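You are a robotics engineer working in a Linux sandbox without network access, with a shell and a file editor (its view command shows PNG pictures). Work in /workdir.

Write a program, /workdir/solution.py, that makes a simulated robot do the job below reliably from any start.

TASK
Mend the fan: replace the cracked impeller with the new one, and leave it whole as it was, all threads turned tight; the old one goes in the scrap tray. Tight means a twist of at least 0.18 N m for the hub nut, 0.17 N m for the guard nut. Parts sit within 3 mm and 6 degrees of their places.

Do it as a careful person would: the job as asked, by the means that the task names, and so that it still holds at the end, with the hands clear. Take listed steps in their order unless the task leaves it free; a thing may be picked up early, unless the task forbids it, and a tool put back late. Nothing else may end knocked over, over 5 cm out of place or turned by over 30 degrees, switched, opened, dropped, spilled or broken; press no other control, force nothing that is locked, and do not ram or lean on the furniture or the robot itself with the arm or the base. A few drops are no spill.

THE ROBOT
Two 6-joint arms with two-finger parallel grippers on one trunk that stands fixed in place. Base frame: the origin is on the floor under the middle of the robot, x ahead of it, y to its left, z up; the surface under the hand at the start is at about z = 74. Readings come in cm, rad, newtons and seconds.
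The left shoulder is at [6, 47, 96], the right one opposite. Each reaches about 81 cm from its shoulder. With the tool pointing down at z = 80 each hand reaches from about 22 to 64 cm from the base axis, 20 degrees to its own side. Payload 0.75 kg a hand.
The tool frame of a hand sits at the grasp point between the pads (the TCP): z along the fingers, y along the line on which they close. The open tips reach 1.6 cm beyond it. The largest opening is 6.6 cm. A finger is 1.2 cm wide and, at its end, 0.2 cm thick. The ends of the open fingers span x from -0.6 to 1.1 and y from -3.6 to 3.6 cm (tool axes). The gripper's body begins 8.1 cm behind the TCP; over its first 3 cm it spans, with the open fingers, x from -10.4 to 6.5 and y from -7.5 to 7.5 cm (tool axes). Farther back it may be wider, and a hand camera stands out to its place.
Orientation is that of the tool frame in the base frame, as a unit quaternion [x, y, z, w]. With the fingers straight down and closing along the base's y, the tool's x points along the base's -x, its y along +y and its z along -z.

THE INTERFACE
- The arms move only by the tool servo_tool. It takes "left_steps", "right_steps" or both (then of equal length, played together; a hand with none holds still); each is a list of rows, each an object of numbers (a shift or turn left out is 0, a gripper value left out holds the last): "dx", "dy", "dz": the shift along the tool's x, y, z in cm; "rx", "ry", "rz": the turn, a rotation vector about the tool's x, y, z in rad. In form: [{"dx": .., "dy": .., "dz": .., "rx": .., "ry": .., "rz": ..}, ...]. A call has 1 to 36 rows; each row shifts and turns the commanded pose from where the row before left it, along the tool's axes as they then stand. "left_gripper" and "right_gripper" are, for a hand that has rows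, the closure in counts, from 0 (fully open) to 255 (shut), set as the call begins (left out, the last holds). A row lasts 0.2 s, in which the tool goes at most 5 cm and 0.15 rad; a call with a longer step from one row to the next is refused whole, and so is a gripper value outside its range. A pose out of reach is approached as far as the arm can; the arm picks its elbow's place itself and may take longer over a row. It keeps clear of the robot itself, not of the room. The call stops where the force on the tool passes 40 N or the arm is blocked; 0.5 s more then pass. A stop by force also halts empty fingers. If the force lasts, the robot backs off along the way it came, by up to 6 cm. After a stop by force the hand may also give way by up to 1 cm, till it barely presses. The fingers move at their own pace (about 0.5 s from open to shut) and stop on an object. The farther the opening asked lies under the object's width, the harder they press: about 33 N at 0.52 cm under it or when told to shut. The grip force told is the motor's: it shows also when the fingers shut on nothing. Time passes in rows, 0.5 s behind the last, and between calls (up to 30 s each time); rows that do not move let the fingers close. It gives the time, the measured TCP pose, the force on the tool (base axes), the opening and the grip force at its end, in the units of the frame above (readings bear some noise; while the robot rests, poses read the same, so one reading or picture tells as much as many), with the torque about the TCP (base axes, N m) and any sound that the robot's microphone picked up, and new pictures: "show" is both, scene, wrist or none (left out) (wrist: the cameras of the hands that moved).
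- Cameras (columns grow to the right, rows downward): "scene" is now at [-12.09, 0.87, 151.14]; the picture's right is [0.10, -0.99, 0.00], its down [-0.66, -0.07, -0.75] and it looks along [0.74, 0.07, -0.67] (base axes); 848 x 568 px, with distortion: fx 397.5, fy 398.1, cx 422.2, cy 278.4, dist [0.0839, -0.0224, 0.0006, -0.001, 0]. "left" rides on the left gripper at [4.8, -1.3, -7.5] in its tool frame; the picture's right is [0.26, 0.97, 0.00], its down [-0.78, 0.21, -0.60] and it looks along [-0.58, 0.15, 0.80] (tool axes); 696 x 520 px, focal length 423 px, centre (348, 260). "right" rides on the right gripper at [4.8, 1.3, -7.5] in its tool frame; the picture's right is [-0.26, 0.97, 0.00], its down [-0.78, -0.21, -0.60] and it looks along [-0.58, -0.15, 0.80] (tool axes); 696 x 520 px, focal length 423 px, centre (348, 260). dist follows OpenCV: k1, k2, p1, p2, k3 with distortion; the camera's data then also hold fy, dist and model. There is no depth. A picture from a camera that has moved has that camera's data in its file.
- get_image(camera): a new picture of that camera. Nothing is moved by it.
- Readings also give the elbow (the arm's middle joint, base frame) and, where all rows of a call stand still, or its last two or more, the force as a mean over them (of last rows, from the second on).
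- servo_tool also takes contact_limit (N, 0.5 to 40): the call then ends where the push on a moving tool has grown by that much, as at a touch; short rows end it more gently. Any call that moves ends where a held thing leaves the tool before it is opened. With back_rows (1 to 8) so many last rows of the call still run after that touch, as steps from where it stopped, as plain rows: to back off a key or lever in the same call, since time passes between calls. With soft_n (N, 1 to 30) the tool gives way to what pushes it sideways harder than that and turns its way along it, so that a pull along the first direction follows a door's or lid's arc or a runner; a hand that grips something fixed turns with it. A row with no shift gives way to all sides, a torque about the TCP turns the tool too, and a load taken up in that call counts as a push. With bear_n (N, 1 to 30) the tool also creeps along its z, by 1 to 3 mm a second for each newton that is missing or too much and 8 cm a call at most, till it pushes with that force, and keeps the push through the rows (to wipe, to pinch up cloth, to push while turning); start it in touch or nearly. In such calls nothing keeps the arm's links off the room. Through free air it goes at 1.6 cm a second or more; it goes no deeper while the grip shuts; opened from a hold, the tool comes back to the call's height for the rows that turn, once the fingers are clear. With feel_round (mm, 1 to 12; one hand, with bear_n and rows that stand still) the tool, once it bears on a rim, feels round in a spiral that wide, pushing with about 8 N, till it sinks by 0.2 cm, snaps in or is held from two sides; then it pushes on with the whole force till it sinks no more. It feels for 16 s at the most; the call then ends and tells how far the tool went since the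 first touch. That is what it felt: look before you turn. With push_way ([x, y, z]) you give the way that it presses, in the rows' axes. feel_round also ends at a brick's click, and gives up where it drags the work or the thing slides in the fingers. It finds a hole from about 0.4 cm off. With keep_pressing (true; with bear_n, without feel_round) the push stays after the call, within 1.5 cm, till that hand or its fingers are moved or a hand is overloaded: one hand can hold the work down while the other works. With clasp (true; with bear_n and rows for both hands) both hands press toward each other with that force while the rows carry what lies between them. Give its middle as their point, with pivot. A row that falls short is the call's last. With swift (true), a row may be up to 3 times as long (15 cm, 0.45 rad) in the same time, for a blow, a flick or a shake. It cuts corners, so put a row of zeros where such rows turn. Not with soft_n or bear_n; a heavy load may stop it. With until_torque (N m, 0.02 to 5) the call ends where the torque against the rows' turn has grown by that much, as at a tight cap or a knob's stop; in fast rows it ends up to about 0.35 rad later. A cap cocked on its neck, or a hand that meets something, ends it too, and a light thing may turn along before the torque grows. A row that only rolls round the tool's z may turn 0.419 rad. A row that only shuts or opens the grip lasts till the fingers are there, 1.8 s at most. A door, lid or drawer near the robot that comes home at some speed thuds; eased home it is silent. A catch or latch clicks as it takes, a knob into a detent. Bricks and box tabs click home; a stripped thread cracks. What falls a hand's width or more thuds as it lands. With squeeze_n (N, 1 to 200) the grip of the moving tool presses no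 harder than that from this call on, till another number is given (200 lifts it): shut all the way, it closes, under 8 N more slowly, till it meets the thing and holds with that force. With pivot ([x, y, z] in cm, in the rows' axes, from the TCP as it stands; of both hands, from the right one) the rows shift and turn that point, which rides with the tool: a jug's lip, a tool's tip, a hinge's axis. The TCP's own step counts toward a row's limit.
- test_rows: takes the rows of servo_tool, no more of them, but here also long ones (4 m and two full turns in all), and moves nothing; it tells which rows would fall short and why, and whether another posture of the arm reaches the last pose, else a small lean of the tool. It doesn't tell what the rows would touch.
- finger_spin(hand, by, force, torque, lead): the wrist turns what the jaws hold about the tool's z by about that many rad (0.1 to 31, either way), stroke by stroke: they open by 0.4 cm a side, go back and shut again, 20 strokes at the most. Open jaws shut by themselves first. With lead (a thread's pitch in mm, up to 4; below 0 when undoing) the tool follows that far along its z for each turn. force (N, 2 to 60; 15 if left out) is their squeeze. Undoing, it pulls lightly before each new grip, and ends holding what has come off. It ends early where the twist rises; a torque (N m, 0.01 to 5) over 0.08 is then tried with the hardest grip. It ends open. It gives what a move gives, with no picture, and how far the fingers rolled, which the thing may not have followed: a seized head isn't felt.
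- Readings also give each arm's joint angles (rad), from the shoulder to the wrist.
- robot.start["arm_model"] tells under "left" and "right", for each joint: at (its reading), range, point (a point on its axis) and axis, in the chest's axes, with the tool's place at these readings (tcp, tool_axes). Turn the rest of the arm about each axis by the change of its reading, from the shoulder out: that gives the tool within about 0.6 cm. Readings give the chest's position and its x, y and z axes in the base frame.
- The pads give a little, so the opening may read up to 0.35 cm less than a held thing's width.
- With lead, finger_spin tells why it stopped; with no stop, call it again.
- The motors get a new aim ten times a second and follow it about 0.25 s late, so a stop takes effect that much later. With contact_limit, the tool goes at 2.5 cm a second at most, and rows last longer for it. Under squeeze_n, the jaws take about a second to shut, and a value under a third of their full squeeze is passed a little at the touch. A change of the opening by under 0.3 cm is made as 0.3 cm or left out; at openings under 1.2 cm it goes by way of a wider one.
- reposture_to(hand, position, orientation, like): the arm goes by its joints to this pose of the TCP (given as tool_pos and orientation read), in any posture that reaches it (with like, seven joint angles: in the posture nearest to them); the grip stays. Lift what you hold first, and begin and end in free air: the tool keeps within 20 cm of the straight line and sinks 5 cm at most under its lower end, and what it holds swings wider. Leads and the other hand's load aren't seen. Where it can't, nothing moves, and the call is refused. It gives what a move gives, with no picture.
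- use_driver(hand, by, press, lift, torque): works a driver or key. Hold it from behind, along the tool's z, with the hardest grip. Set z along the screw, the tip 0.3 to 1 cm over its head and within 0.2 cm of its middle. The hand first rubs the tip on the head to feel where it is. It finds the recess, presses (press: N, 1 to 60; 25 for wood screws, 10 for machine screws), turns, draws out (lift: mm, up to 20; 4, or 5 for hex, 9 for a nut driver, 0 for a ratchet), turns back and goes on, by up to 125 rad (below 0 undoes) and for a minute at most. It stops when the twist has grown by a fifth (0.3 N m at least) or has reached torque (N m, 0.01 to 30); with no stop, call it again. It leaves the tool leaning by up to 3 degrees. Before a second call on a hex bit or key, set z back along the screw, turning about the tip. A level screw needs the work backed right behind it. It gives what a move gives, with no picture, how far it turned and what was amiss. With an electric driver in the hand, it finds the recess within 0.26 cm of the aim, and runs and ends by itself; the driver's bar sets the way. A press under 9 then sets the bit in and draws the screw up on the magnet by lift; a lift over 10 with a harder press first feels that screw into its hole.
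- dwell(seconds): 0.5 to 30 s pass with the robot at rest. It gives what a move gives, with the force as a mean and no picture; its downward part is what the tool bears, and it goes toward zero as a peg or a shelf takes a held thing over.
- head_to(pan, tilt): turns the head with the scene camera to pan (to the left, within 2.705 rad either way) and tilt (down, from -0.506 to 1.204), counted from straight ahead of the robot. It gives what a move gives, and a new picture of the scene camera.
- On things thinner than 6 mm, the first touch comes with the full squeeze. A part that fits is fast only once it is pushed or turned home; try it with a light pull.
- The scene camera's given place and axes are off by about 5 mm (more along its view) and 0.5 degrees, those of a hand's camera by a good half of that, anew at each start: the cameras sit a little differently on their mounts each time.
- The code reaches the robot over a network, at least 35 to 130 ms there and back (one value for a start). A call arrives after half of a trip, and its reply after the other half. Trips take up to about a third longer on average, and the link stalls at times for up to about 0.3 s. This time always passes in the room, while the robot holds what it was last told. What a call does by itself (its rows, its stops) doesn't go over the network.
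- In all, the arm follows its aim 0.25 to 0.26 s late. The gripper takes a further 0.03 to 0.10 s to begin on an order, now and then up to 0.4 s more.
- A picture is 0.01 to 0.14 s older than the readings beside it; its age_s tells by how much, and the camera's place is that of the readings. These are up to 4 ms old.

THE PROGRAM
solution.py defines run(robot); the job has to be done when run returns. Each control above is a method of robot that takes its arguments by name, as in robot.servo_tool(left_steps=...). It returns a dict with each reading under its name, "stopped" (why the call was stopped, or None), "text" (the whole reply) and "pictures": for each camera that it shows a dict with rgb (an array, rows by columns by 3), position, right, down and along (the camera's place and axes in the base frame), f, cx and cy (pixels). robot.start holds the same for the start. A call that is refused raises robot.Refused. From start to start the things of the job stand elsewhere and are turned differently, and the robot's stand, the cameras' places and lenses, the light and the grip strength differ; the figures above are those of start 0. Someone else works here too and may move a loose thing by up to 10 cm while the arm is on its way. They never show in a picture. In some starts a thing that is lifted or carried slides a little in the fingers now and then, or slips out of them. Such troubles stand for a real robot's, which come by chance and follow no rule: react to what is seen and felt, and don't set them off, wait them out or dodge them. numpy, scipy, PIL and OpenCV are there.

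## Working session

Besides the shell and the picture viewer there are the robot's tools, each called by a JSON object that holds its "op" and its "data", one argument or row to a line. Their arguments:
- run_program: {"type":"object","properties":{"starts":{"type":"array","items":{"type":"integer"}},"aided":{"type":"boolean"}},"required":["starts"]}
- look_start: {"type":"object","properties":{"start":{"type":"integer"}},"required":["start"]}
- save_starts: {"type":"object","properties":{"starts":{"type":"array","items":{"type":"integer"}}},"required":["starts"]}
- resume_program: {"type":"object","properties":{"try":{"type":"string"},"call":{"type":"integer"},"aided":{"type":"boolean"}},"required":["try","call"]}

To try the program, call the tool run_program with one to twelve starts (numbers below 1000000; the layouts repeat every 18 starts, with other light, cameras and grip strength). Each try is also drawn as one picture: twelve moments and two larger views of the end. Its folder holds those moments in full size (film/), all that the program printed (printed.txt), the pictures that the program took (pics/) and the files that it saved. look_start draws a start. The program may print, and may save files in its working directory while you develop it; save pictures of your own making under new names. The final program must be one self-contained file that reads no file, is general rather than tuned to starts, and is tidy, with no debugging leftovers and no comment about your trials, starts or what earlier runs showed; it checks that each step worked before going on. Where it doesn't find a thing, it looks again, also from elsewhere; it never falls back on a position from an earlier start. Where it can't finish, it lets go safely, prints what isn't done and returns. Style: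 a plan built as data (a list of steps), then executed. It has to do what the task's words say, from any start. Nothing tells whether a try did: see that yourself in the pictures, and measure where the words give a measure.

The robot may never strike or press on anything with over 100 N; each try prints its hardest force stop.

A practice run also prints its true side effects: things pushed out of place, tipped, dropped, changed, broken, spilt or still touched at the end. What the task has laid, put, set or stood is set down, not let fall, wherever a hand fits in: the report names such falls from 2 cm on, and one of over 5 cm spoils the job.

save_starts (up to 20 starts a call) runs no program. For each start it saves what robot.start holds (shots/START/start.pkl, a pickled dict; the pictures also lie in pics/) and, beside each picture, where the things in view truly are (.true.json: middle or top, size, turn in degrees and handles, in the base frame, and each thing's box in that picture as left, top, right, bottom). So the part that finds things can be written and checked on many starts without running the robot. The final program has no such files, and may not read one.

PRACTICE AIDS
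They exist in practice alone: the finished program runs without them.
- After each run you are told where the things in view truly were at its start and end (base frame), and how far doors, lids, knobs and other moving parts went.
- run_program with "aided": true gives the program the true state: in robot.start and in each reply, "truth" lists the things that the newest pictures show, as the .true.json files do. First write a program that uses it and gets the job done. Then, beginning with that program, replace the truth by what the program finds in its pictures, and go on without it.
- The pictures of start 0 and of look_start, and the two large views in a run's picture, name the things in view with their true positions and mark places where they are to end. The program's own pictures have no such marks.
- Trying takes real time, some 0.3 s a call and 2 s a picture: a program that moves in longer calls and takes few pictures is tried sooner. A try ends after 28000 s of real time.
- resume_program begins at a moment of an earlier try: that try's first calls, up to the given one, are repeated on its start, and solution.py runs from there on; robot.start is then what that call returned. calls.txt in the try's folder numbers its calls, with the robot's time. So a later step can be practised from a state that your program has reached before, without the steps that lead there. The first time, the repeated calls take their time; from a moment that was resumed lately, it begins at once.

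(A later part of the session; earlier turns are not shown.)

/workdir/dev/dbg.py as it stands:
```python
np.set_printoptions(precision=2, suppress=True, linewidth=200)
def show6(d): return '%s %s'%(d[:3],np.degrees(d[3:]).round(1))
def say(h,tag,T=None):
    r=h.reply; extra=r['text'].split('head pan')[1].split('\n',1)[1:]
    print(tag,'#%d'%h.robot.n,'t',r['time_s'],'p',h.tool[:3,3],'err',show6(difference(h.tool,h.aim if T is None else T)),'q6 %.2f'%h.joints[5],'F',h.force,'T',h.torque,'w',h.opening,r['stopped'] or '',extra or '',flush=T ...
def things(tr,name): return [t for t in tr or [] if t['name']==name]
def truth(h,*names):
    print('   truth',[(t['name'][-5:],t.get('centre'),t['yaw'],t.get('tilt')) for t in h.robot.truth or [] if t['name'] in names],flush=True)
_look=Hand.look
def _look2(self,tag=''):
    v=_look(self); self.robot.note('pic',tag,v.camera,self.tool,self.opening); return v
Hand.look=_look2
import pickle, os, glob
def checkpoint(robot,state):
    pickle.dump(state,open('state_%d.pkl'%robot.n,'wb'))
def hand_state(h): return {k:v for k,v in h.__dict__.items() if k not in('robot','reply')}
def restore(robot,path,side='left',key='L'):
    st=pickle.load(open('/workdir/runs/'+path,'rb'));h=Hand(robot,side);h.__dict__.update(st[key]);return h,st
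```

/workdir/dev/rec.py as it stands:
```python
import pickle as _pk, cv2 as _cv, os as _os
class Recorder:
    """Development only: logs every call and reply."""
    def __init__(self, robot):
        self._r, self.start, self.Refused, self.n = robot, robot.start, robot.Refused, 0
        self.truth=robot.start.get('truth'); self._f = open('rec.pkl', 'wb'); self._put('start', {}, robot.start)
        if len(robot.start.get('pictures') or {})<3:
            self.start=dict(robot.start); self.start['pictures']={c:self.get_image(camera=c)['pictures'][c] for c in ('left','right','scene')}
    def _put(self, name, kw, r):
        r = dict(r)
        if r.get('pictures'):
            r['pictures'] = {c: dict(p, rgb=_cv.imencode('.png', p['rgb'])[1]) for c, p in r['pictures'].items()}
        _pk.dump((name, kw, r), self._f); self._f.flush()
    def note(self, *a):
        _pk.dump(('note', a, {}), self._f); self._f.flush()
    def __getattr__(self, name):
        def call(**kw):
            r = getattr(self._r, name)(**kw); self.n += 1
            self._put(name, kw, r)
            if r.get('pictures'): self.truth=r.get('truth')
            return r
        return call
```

View /workdir/v/a.png

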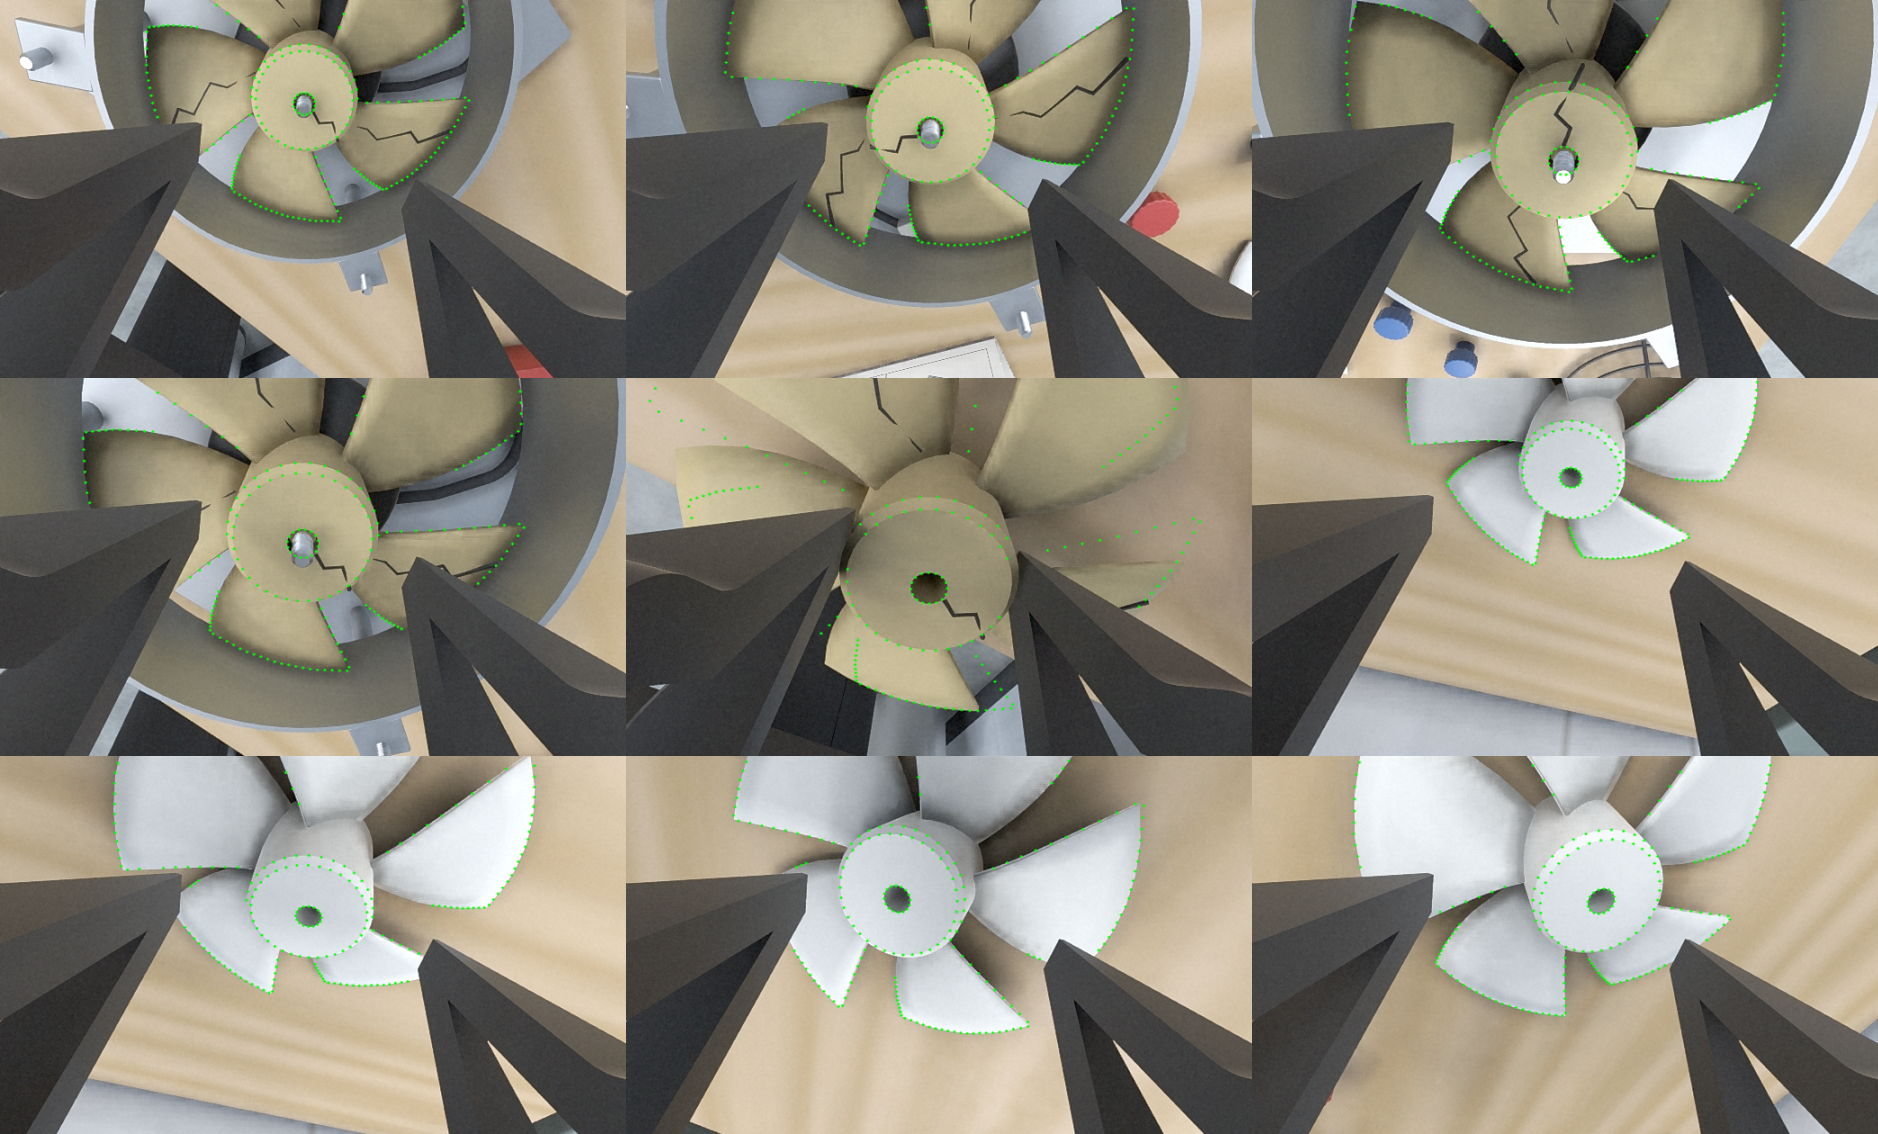

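```bash
cd /workdir; ls; cat mk.sh; wc -l src/* dev/*.py
```

```text
dev
mk.sh
pics
runs
shots
solution.py
src
start0
v
#!/bin/bash
# mk.sh dev/eN.py : experiment build
cd /workdir; cat dev/rec.py src/p[1-4]*.py dev/dbg.py "$@" > solution.py; python3 -c "import solution"
    63 src/p1_geometry.py
   216 src/p2_vision.py
    98 src/p3_shapes.py
   148 src/p4_hand.py
    14 dev/a1.py
    18 dev/a2.py
    67 dev/base.py
    18 dev/dbg.py
    26 dev/e1.py
    10 dev/e10.py
    41 dev/e11.py
    53 dev/e12.py
    37 dev/e13.py
    65 dev/e14.py
    68 dev/e15.py
    83 dev/e16.py
    74 dev/e17.py
    68 dev/e18.py
    79 dev/e19.py
    43 dev/e2.py
    76 dev/e20.py
    30 dev/e21.py
    22 dev/e22.py
    15 dev/e23.py
    21 dev/e24.py
    17 dev/e3.py
    33 dev/e4.py
    22 dev/e5.py
    24 dev/e6.py
    24 dev/e7.py
    27 dev/e8.py
    63 dev/e9.py
    22 dev/f1.py
    27 dev/f2.py
    60 dev/f3.py
    22 dev/kin0.py
    46 dev/lab.py
    13 dev/ld.py
    49 dev/lib0.py
    36 dev/m1.py
    79 dev/m2.py
    30 dev/m3.py
    30 dev/m4.py
    18 dev/m5.py
    27 dev/m6.py
    18 dev/m7.py
    14 dev/mont.py
    62 dev/mot1.py
    22 dev/rec.py
    20 dev/sh.py
    21 dev/t1.py
    11 dev/t2.py
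    28 dev/top.py
    25 dev/vis0.py
  2343 total
```

```bash
cd /workdir; cat src/p1_geometry.py src/p2_vision.py
```

```text
from collections import namedtuple

import cv2
import numpy as np
from scipy import ndimage
from scipy.spatial.transform import Rotation

TABLE = 74.0
UP = np.array([0.0, 0.0, 1.0])


# ---------------------------------------------------------------- geometry

def pose(p=(0, 0, 0), turn=(0, 0, 0)):
    """A 4 x 4 pose from a place and a rotation vector or matrix."""
    T = np.eye(4)
    turn = np.asarray(turn, float)
    T[:3, :3] = (Rotation.from_matrix(turn) if turn.ndim == 2 else Rotation.from_rotvec(turn)).as_matrix()
    T[:3, 3] = p
    return T


def spin(angle):
    return pose(turn=(0, 0, angle))


def lifted(T, dz):
    return pose((0, 0, dz)) @ T


def apply(T, points):
    return np.asarray(points, float) @ T[:3, :3].T + T[:3, 3]


def rotvec(R):
    return Rotation.from_matrix(R[:3, :3]).as_rotvec()


def difference(A, B):
    """Shift and turn, in the base's axes, that lead from pose B to pose A."""
    return np.r_[A[:3, 3] - B[:3, 3], rotvec(A[:3, :3] @ B[:3, :3].T)]


def nudged(T, step):
    return pose(T[:3, 3] + step[:3], pose(turn=step[3:])[:3, :3] @ T[:3, :3])


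def heading(T):
    return np.arctan2(T[1, 0], T[0, 0])


def wrap(angle, period=2 * np.pi):
    return (angle + period / 2) % period - period / 2


def length(v):
    return float(np.linalg.norm(v))


inverse = np.linalg.inv
DOWNWARD = pose(turn=(np.pi, 0, 0))      # a tool that points down, its x along the x of the thing


# ---------------------------------------------------------------- fitting outlines to pictures

# Points along an outline: place, tangent, outward direction, the radius of a wire (0 for an edge),
# what tells the inside from the outside, and a weight.
Outline = namedtuple("Outline", "points tangents outward radius kind weight")
ANY, BLUE, RED, WHITE, DARK = range(5)


def outline(points, tangents, outward=None, radius=0.0, kind=ANY, weight=1.0):
    ones = np.ones(len(points))
    outward = np.zeros(3) if outward is None else outward
    return Outline(points, tangents * ones[:, None], outward * ones[:, None], radius * ones,
                   (kind * ones).astype(int), weight * ones)


def joined(parts):
    return Outline(*(np.concatenate(field) for field in zip(*parts)))


def only(edges, keep):
    return Outline(*(field[keep] for field in edges))


def placed(T, edges):
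    R = T[:3, :3]
    return edges._replace(points=apply(T, edges.points), tangents=edges.tangents @ R.T, outward=edges.outward @ R.T)


def circle(r, z, count=40, **how):
    a = (np.arange(count) + 0.5) * 2 * np.pi / count
    out = np.c_[np.cos(a), np.sin(a), 0 * a]
    return outline(r * out + z * UP, np.cross(UP, out), out, **how)


def line(a, b, count, **how):
    a, b = np.array(a, float), np.array(b, float)
    return outline(a + (b - a) * ((np.arange(count) + 0.5) / count)[:, None], (b - a) / length(b - a), **how)


def drum(eye, r, bottom, top, count=40, **how):
    """The silhouette of an upright cylinder's two rims, seen from above."""
    rim = circle(r, top, count, **how)
    rim.points[rim.outward @ eye > r, 2] = bottom
    return rim


def behind(eye, points, r, bottom, top, centre=(0, 0)):
    """Which points an upright cylinder hides from the eye."""
    hidden = np.zeros(len(points), bool)
    for z in np.linspace(bottom, top, 7):
        along = (z - points[:, 2]) / (eye[2] - points[:, 2])
        crossing = points + (eye - points) * along[:, None]
        hidden |= (along > 1e-3) & (np.linalg.norm(crossing[:, :2] - centre, axis=1) < r)
    return hidden


class View:
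    """A pinhole picture with its camera's pose, and a mask of what is not to be looked at."""

    def __init__(self, picture, camera):
        self.camera, self.f, self.rgb = camera, picture["f"], picture["rgb"]
        self.centre = np.array([picture["cx"], picture["cy"]]) - 0.5
        tone = cv2.GaussianBlur(np.sqrt(self.rgb.astype(np.float32) + 4), (0, 0), 0.8)
        r, g, b = cv2.split(tone)
        total = r + g + b
        self.tone = tone
        self.insides = cv2.merge([30 * (b - r) / total, 45 * (r - g) / total, 0.5 * b + 15 * (b - r) / total, -total / 3])
        self.masked = np.zeros(tone.shape[:2], np.uint8)
        self.masked[:4] = self.masked[-4:] = self.masked[:, :4] = self.masked[:, -4:] = 1

    def local(self, points):
        return (points - self.camera[:3, 3]) @ self.camera[:3, :3]

    def project(self, points):
        d = self.local(points)
        return self.centre + self.f * d[..., :2] / np.maximum(d[..., 2:], 0.5)

    def on_plane(self, pixels, z):
        rays = np.c_[(np.atleast_2d(pixels) - self.centre) / self.f, np.ones(len(np.atleast_2d(pixels)))] @ self.camera[:3, :3].T
        return self.camera[:3, 3] + rays * ((z - self.camera[2, 3]) / rays[:, 2:])

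    def mask(self, pixels, margin=6):
        hull = cv2.convexHull(np.round(pixels).astype(np.int32))
        cv2.fillConvexPoly(self.masked, hull, 1)
        cv2.polylines(self.masked, [hull], True, 1, 2 * margin)

    def sees(self, points):
        x, y = np.clip(np.round(self.project(points)).astype(int), 0, np.array(self.masked.shape[::-1]) - 1).T
        return (self.masked[y, x] == 0) & (self.local(points)[:, 2] > 2)

    def trace(self, shape, T, clip=True):
        """The outline of a shape at pose T, with its pixels, their outward normals and the wires' half widths."""
        edges = placed(T, shape(apply(inverse(T), self.camera[:3, 3])))
        edges = only(edges, self.sees(edges.points) if clip else self.local(edges.points)[:, 2] > 2)
        pixels = self.project(edges.points)
        along = self.project(edges.points + 0.01 * edges.tangents) - pixels
        normals = along[:, ::-1] * [1, -1] / (np.linalg.norm(along, axis=1)[:, None] + 1e-9)
        normals[((self.project(edges.points + 0.01 * edges.outward) - pixels) * normals).sum(1) < 0] *= -1
        return edges, pixels, normals, edges.radius * self.f / self.local(edges.points)[:, 2]

    def profiles(self, shape, T, reach):
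        """How much the picture looks like the outline at each offset across it, from 0 to 1."""
        edges, pixels, normals, half = self.trace(shape, T)
        if not len(pixels):
            return edges, normals, np.zeros(3), np.zeros((0, 3))
        pad = 2 * int(half.max()) + 4
        steps = np.arange(-2 * reach - pad, 2 * reach + pad + 1) / 2
        beside = (normals[:, ::-1] * [1, -1])[:, None, None] * np.array([-1.5, 0, 1.5])[:, None]
        grid = (pixels[:, None, None] + normals[:, None, None] * steps[:, None, None] + beside).astype(np.float32)
        grid = grid.reshape(len(pixels), -1, 2)

        def slope(image):
            values = cv2.remap(image, grid, None, cv2.INTER_LINEAR, borderMode=cv2.BORDER_REPLICATE)
            return np.gradient(values.reshape(len(pixels), len(steps), 3, -1).mean(2), axis=1)

        rows = np.arange(len(pixels))
        signed = -slope(self.insides)[rows, :, np.maximum(edges.kind - 1, 0)]
        strength = np.where(edges.kind[:, None] == ANY, np.linalg.norm(slope(self.tone), axis=2), np.maximum(signed, 0))
        index = np.arange(pad, len(steps) - pad)
        sides = [ndimage.map_coordinates(strength, np.broadcast_arrays(rows[:, None], index + side * 2 * half[:, None]), order=1)
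                 for side in (-1, 1)]
        strength = np.sqrt(sides[0] * sides[1])
        return edges, normals, steps[index], strength / (strength + 0.2)

    def match(self, shape, T, reach):
        """For each point of the outline: the offset to the picture's edge, its weight, and its slope by the pose."""
        edges, normals, steps, strength = self.profiles(shape, T, reach + 1)
        rows = np.arange(len(normals))
        best = (strength * np.exp(-0.25 * (steps / reach) ** 2))[:, 1:-1].argmax(1) + 1
        before, peak, after = (strength[rows, best + k] for k in (-1, 0, 1))
        offset = steps[best] + 0.25 * np.clip((before - after) / np.minimum(before - 2 * peak + after, -1e-9), -2, 2)
        d = self.local(edges.points)
        pull = np.c_[normals, -(normals * d[:, :2]).sum(1) / d[:, 2]] * (self.f / d[:, 2:]) @ self.camera[:3, :3].T
        return offset, np.clip(2.5 * peak - 0.4, 0, 1), edges.weight, np.c_[pull, np.cross(edges.points - T[:3, 3], pull)]


Fit = namedtuple("Fit", "pose support count")


def refine(sights, T, spread, reaches=(8, 6, 4, 3, 2, 2), prior=None):
    """Pulls a pose onto the edges of (view, shape) pairs; spread is the doubt in its six parts (cm and rad, base axes)."""
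    prior = T if prior is None else prior
    doubt = 1 / np.square(spread)
    for reach in reaches:
        offset, clear, weight, slope = (np.concatenate(x) for x in zip(*(v.match(s, T, reach) for v, s in sights)))
        step, known = np.zeros(6), difference(T, prior)
        for scale in (0.6 * reach, 0.4 * reach, 0.25 * reach, 0.25 * reach):
            w = clear * weight / (1 + ((offset - slope @ step) / scale) ** 2) / max(1, reach / 3)
            step = np.linalg.solve(slope.T @ (slope * w[:, None]) + np.diag(doubt), slope.T @ (w * offset) - doubt * known)
        T = nudged(T, step)
    agree = clear * (np.abs(offset - slope @ step) < 1.2)
    return Fit(T, float((agree * weight).sum() / (weight.sum() + 1e-9)), len(offset))


def search(view, shape, guesses, reach, keep=3):
    """The best few of some guessed poses, each slid across the picture by up to reach pixels."""
    blur = 1.5
    slopes = [np.concatenate([cv2.Sobel(cv2.GaussianBlur(image, (0, 0), blur), -1, *order) / 8
                              for image in (view.tone.mean(2, keepdims=True).repeat(2, 2), view.insides)], axis=2)[..., 1:]
              for order in ((1, 0), (0, 1))]
    shifts = np.stack(np.meshgrid(*[np.arange(-reach, reach + 1, 3)] * 2), -1)
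    limit = np.array(view.masked.shape[::-1]) - 1
    found = []
    for T in guesses:
        edges, pixels, normals, half = view.trace(shape, T, clip=False)
        near = np.all((pixels > -reach) & (pixels < limit + reach), axis=1)
        sign = np.where(np.arange(len(half)) % 2, 1, -1)
        pixels = pixels + normals * (sign * np.where(half > 0, np.maximum(half, blur), 0))[:, None]
        edges, pixels, normals = only(edges, near), pixels[near], normals[near]
        x, y = np.moveaxis(np.clip(np.round(pixels).astype(int) + shifts[:, :, None], 0, limit), -1, 0)
        slope = slopes[0][y, x, edges.kind] * normals[:, 0] + slopes[1][y, x, edges.kind] * normals[:, 1]
        strength = np.where(edges.kind == ANY, np.abs(slope), np.maximum(-slope, 0))
        score = ((strength / (strength + 0.15) - 0.2) * (view.masked[y, x] == 0)) @ edges.weight
        peaks = np.argwhere(score == ndimage.maximum_filter(score, 5))
        for i, j in sorted(peaks, key=lambda ij: -score[tuple(ij)])[:keep]:
            middle = edges.points.mean(0) if len(pixels) else T[:3, 3]
            there = view.on_plane(view.project(middle) + shifts[i, j], middle[2])[0]
            found.append((score[i, j], pose(there - middle) @ T))
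    return [T for _, T in sorted(found, key=lambda f: -f[0])[:keep]]


def locate(view, shape, guess, spread, reach=30, turns=(0,), lifts=(0,)):
    """Finds a shape near a guessed pose: a coarse search, then the refinement that the edges bear out best."""
    guesses = [lifted(guess, dz) @ spin(a) for a in turns for dz in lifts]
    fits = [refine([(view, shape)], T, spread) for T in [guess] + search(view, shape, guesses, reach)]
    return max(fits, key=lambda fit: (fit.support - 0.2) * fit.count)


# ---------------------------------------------------------------- the hand's fingers and camera

FINGER_TIP = 1.755


def finger_edges(opening):
    """For each finger: the two corners of its tip, and the directions in which its edges run back."""
    for side in (-1, 1):
        y = side * (opening / 2 - 0.01)
        yield (np.array([0.727, y, FINGER_TIP]), np.array([-0.251, y, FINGER_TIP]), np.array([0, side * 0.213, 0]),
               np.array([0.207, side * 0.419, -1]), np.array([-0.343, side * 0.092, -1]))


def fingers(opening):
    parts = []
    for front, back, thickness, outer, rear in finger_edges(opening):
        parts += [line(front, back, 16), line(back + 0.1 * rear, back + 2 * rear, 25),
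                  line(front + thickness + 0.1 * outer, front + thickness + 2 * outer, 25)]
    return lambda eye: joined(parts)


def mask_fingers(view, tool, opening):
    for front, back, thickness, outer, rear in finger_edges(opening):
        tips = view.project(apply(tool, [front + thickness, back, front]))
        farther = view.project(apply(tool, [front + thickness + outer, back + rear]))
        view.mask(np.r_[tips, tips[:2] + 40 * (farther - tips[:2])])
```

```bash
cd /workdir; cat src/p3_shapes.py src/p4_hand.py
```

```text
# ---------------------------------------------------------------- the parts, each upright on its own foot (cm)

class D:
    post_r = 9.9
    plate, plate_top = 11.0, 0.7
    nut_r, nut_head, nut_top, nut_seat = 1.22, 1.05, 2.15, 10.6
    ring_r = [2.98, 4.08, 5.17, 6.275, 7.41, 8.42]
    ring_z = [12.94, 12.90, 12.845, 12.49, 11.90, 10.68]
    wire, spoke = 0.09, 0.14
    spoke_z = [12.94, 12.90, 12.845, 12.49, 11.90, 10.68]
    knob_r, knob_foot, knob_top = 1.966, 12.63, 14.38
    rim_in, rim_out, rim_top = 8.112, 8.427, 10.14
    lug_half, lug_end = 1.065, 10.8
    stud_r, stud_top = 0.23, 11.35
    hub_nut_r, hub_nut_head, hub_nut_top, hub_seat = 1.474, 1.08, 2.11, 9.91
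    hub_r, hub_top, hub_foot = 2.15, 4.1, 5.8
    hub_face, hub_side, bore = 1.9, 3.85, 0.42
    blade_r = [2.6, 5.0, 7.5, 7.5, 7.5, 7.5, 7.5, 6.4, 5.2]
    blade_a = [-0.18, -0.06, 0.0, -0.22, -0.44, -0.66, -0.88, -0.95, -1.0]
    blade_z = [2.08, 2.03, 1.98, 1.65, 1.32, 0.98, 0.65, 0.55, 0.45]
    eyelet_r, eyelet_foot, eyelet_top = 0.85, 10.14, 10.6
    motor_r, motor_top, duct_foot = 3.3, 5.0, 5.0


def post(k, z=0.0):
    return spin(k * 2 * np.pi / 3) @ pose((D.post_r, 0, z))


def mounted(T, shape):
    back = inverse(T)
    return lambda eye: placed(T, shape(apply(back, eye)))


def together(*shapes):
    return lambda eye: joined([shape(eye) for shape in shapes])


def guard_nut(eye):
    return drum(eye, D.nut_r, D.nut_head, D.nut_top, 36, kind=BLUE, weight=2.0)


def hub_nut(eye):
    return drum(eye, D.hub_nut_r, D.hub_nut_head, D.hub_nut_top, 40, kind=RED, weight=2.0)


def hub(eye):
    face, side = circle(D.hub_face, D.hub_top, 36), circle(D.hub_r, D.hub_side, 36)
    return joined([face, only(side, side.outward @ eye > 0), circle(D.bore, D.hub_top, 16, kind=DARK, weight=2.0)])


def blade_corners():
    return np.c_[D.blade_r * np.cos(D.blade_a), D.blade_r * np.sin(D.blade_a), D.blade_z]


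def blades(eye):
    corners = blade_corners()
    blade = joined([line(a, b, 5) for a, b in zip(corners, corners[1:])])
    edges = joined([placed(spin(k * 2 * np.pi / 5), blade) for k in range(5)])
    return only(edges, ~behind(eye, edges.points, D.hub_r + 0.1, 0, D.hub_top))


impeller = together(hub, blades)


def frame(eye):
    parts = [circle(D.rim_out, D.rim_top, 90), circle(D.rim_in, D.rim_top, 90)]
    root, end = D.rim_out + 0.15 - D.post_r, D.lug_end - D.post_r
    corners = [(x, side * D.lug_half, D.rim_top) for x, side in ((root, -1), (end, -1), (end, 1), (root, 1))]
    lug = joined([line(a, b, 10) for a, b in zip(corners, corners[1:])] + [circle(D.stud_r, D.stud_top, 10)])
    return joined(parts + [placed(post(k), lug) for k in range(3)] + [plate(eye)])


def plate(eye):
    sides = []
    for k in range(4):
        side = placed(spin(k * np.pi / 2), line((D.plate, -D.plate, D.plate_top), (D.plate, D.plate, D.plate_top), 36,
                                                outward=np.array([1, 0, 0]), kind=BLUE))
        if side.outward[0] @ eye > D.plate:
            side.points[:, 2] = 0
        sides.append(side)
    edges = joined(sides)
    return only(edges, ~behind(eye, edges.points, 8.8, 5, 11.5))


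def guard(eye):
    """The guard, in the frame of the fan that it sits on."""
    parts = [circle(r, z, int(10 * r), radius=D.wire) for r, z in zip(D.ring_r, D.ring_z)]
    bends = np.c_[D.ring_r, np.zeros(6), D.spoke_z]
    spoke = joined([line(a + 0.25 * (b - a), a + 0.75 * (b - a), 3, radius=D.spoke) for a, b in zip(bends, bends[1:])])
    wires = joined(parts + [placed(spin(k * np.pi / 3), spoke) for k in range(6)])
    wires = only(wires, ~behind(eye, wires.points, D.knob_r + 0.2, D.knob_foot, D.knob_top))
    return joined([wires, drum(eye, D.knob_r, D.knob_foot, D.knob_top, 40)])


def closed_fan(nuts):
    return together(plate, guard, *(mounted(post(k, D.nut_seat), guard_nut) for k in nuts))


# ---------------------------------------------------------------- an arm with its hand

JOINTS = [0, 1, 3, 4, 5, 6]                                  # the third reading is a dummy
STICTION = np.array([6, -13, 10, 8, 8, 9]) * 1e-3            # rad that a joint trails by; signs keep the wiggle small
WIDEST = 6.6
ROLL_LIMIT = 2.88


class Trouble(Exception):
    """A step didn't work."""


def camera_pose(picture):
    return pose(picture["position"], np.stack([picture[axis] for axis in ("right", "down", "along")], 1))


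class Hand:
    def __init__(self, robot, side):
        self.robot, self.side = robot, side
        model = robot.start["arm_model"][side]
        chest = pose(robot.start["chest position"], np.array(robot.start["chest axes"]).T)
        self.zero = np.array(model["at"])[JOINTS]
        self.points = apply(chest, np.array(model["point"])[JOINTS])
        self.axes = np.array(model["axis"])[JOINTS] @ chest[:3, :3].T
        self.axes /= np.linalg.norm(self.axes, axis=1)[:, None]
        self.rest = chest @ pose(model["tcp"], np.array(model["tool_axes"]).T)
        self.roll_sense = np.sign(self.axes[5] @ self.rest[:3, 2])
        self.shoulder = self.points[0, :2]
        self.read(robot.start)
        self.aim, self.lag = self.tool, np.zeros(6)
        self.mount = inverse(self.tool) @ camera_pose(robot.start["pictures"][side])

    def read(self, reply):
        side = self.side
        self.reply = reply
        self.joints = np.array(reply[side + "_joint angles"])[JOINTS]
        self.tool = pose(reply[side + "_tool_pos"], Rotation.from_quat(reply[side + "_orientation"]).as_matrix())
        self.force, self.torque = np.array(reply[side + "_wrist_force"]), np.array(reply[side + "_torque"])
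        self.opening = reply[side + "_opening"]

    def forward(self, joints):
        """The tool's pose at these joint angles, and how it changes with each of them."""
        T, axes, points = np.eye(4), [], []
        for axis, point, angle in zip(self.axes, self.points, joints - self.zero):
            axes.append(T[:3, :3] @ axis)
            points.append(apply(T, point))
            T = T @ pose(point, axis * angle) @ pose(-point)
        T = T @ self.rest
        return T, np.r_[np.cross(axes, T[:3, 3] - points).T, np.transpose(axes)]

    def solve(self, T):
        """Joint angles for a pose of the tool."""
        joints = self.joints.copy()
        for _ in range(60):
            now, slope = self.forward(joints)
            step = np.linalg.lstsq(slope, difference(T, now), rcond=None)[0]
            joints += step * min(1, 0.4 / (np.abs(step).max() + 1e-12))
            if np.abs(step).max() < 1e-5:
                joints[5] = wrap(joints[5])
                return joints
        raise Trouble("a place is out of the %s arm's reach" % self.side)

    def roll_at(self, T):
        """The wrist's roll at a pose, counted about the tool's z."""
        return self.roll_sense * self.solve(T)[5]

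    def rolled(self, T, roll):
        """The same place and lean as T, with the wrist at this roll."""
        return T @ spin(roll - self.roll_at(T))

    def within_roll(self, T):
        """T, turned about the tool's z if it lies near the end of the wrist's range."""
        return self.rolled(T, np.clip(self.roll_at(T), -ROLL_LIMIT, ROLL_LIMIT))

    def play(self, poses, width=None, **how):
        """Runs the commanded pose through these poses; gives the reason if it was stopped."""
        for first in range(0, len(poses), 36):
            rows = []
            for T in poses[first:first + 36]:
                step = inverse(self.aim) @ T
                rows.append(dict(zip(("dx", "dy", "dz", "rx", "ry", "rz"), map(float, np.r_[step[:3, 3], rotvec(step)]))))
                self.aim = T
            order = {self.side + "_steps": rows}
            if width is not None:
                order[self.side + "_gripper"] = int(round(255 * (1 - width / WIDEST)))
            self.read(self.robot.servo_tool(**order, **how))
            if self.reply["stopped"] or "bear_n" in how or "soft_n" in how:
                self.aim = self.tool
            if self.reply["stopped"]:
                break
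        return self.reply["stopped"]

    def way(self, T, step=3.5):
        """Poses on the straight way from the commanded pose to T, the wrist rolling within its range."""
        first, last = self.roll_at(self.aim), self.roll_at(T)
        start = self.aim @ spin(-first)
        change = difference(T @ spin(-last), start)
        turn = length(change[3:]) + abs(last - first)
        count = int(np.ceil(max(length(change[:3]) / step, turn / 0.14, 1)))
        return [nudged(start, change * t) @ spin(first + (last - first) * t) for t in np.arange(1, count + 1) / count]

    def move(self, T, step=3.5, **how):
        return self.play(self.way(nudged(T, self.lag), step), **how)

    def shift(self, by, step=3.5, **how):
        return self.play(self.way(pose(by) @ self.aim, step), **how)

    def grip(self, width, **how):
        self.play([self.aim], width, **how)

    def roll(self, to, rise=0.0, rate=0.41, **how):
        angle = to - self.roll_at(self.aim)
        count = int(np.ceil(abs(angle) / rate + 1e-6))
        return self.play([self.aim @ pose((0, 0, -rise * t), (0, 0, angle * t)) for t in np.arange(1, count + 1) / count], **how)

    def settle(self, T, within=0.1, tries=4, step=3.5, **how):
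        """Brings the read pose to T: a dying wiggle frees the joints from their friction, and what is left is corrected."""
        slope = self.forward(self.solve(T))[1]
        for _ in range(tries):
            goal = nudged(T, self.lag)
            wiggle = [nudged(goal, slope @ STICTION * 1.5 * (1 - 0.08 * i) * (-1) ** i) for i in range(10)]
            if self.play(self.way(goal, step) + wiggle + [goal], **how):
                return False
            miss = difference(T, self.tool)
            self.lag = self.lag + miss
            if length(miss[:3]) < within and length(miss[3:]) < 0.012:
                return True
        return False

    def look(self):
        view = View(self.robot.get_image(camera=self.side)["pictures"][self.side], self.tool @ self.mount)
        mask_fingers(view, self.tool, self.opening)
        return view

    def calibrate(self):
        """Finds where the camera sits on the hand, from the fingers' outlines at two openings."""
        sights = []
        for width in (WIDEST, 2.4):
            self.grip(width)
            picture = self.robot.get_image(camera=self.side)["pictures"][self.side]
            sights.append((View(picture, np.eye(4)), mounted(inverse(self.mount), fingers(self.opening))))
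        spread = (0.3, 0.3, 0.3, 0.006, 0.006, 0.006)
        starts = search(*sights[0], [pose((0, 0, z)) for z in (-0.5, -0.25, 0, 0.25, 0.5)], 45, keep=5)
        fit = max((refine(sights, T, spread, prior=np.eye(4)) for T in starts), key=lambda fit: fit.support)
        self.mount = self.mount @ inverse(fit.pose)
        return fit
```

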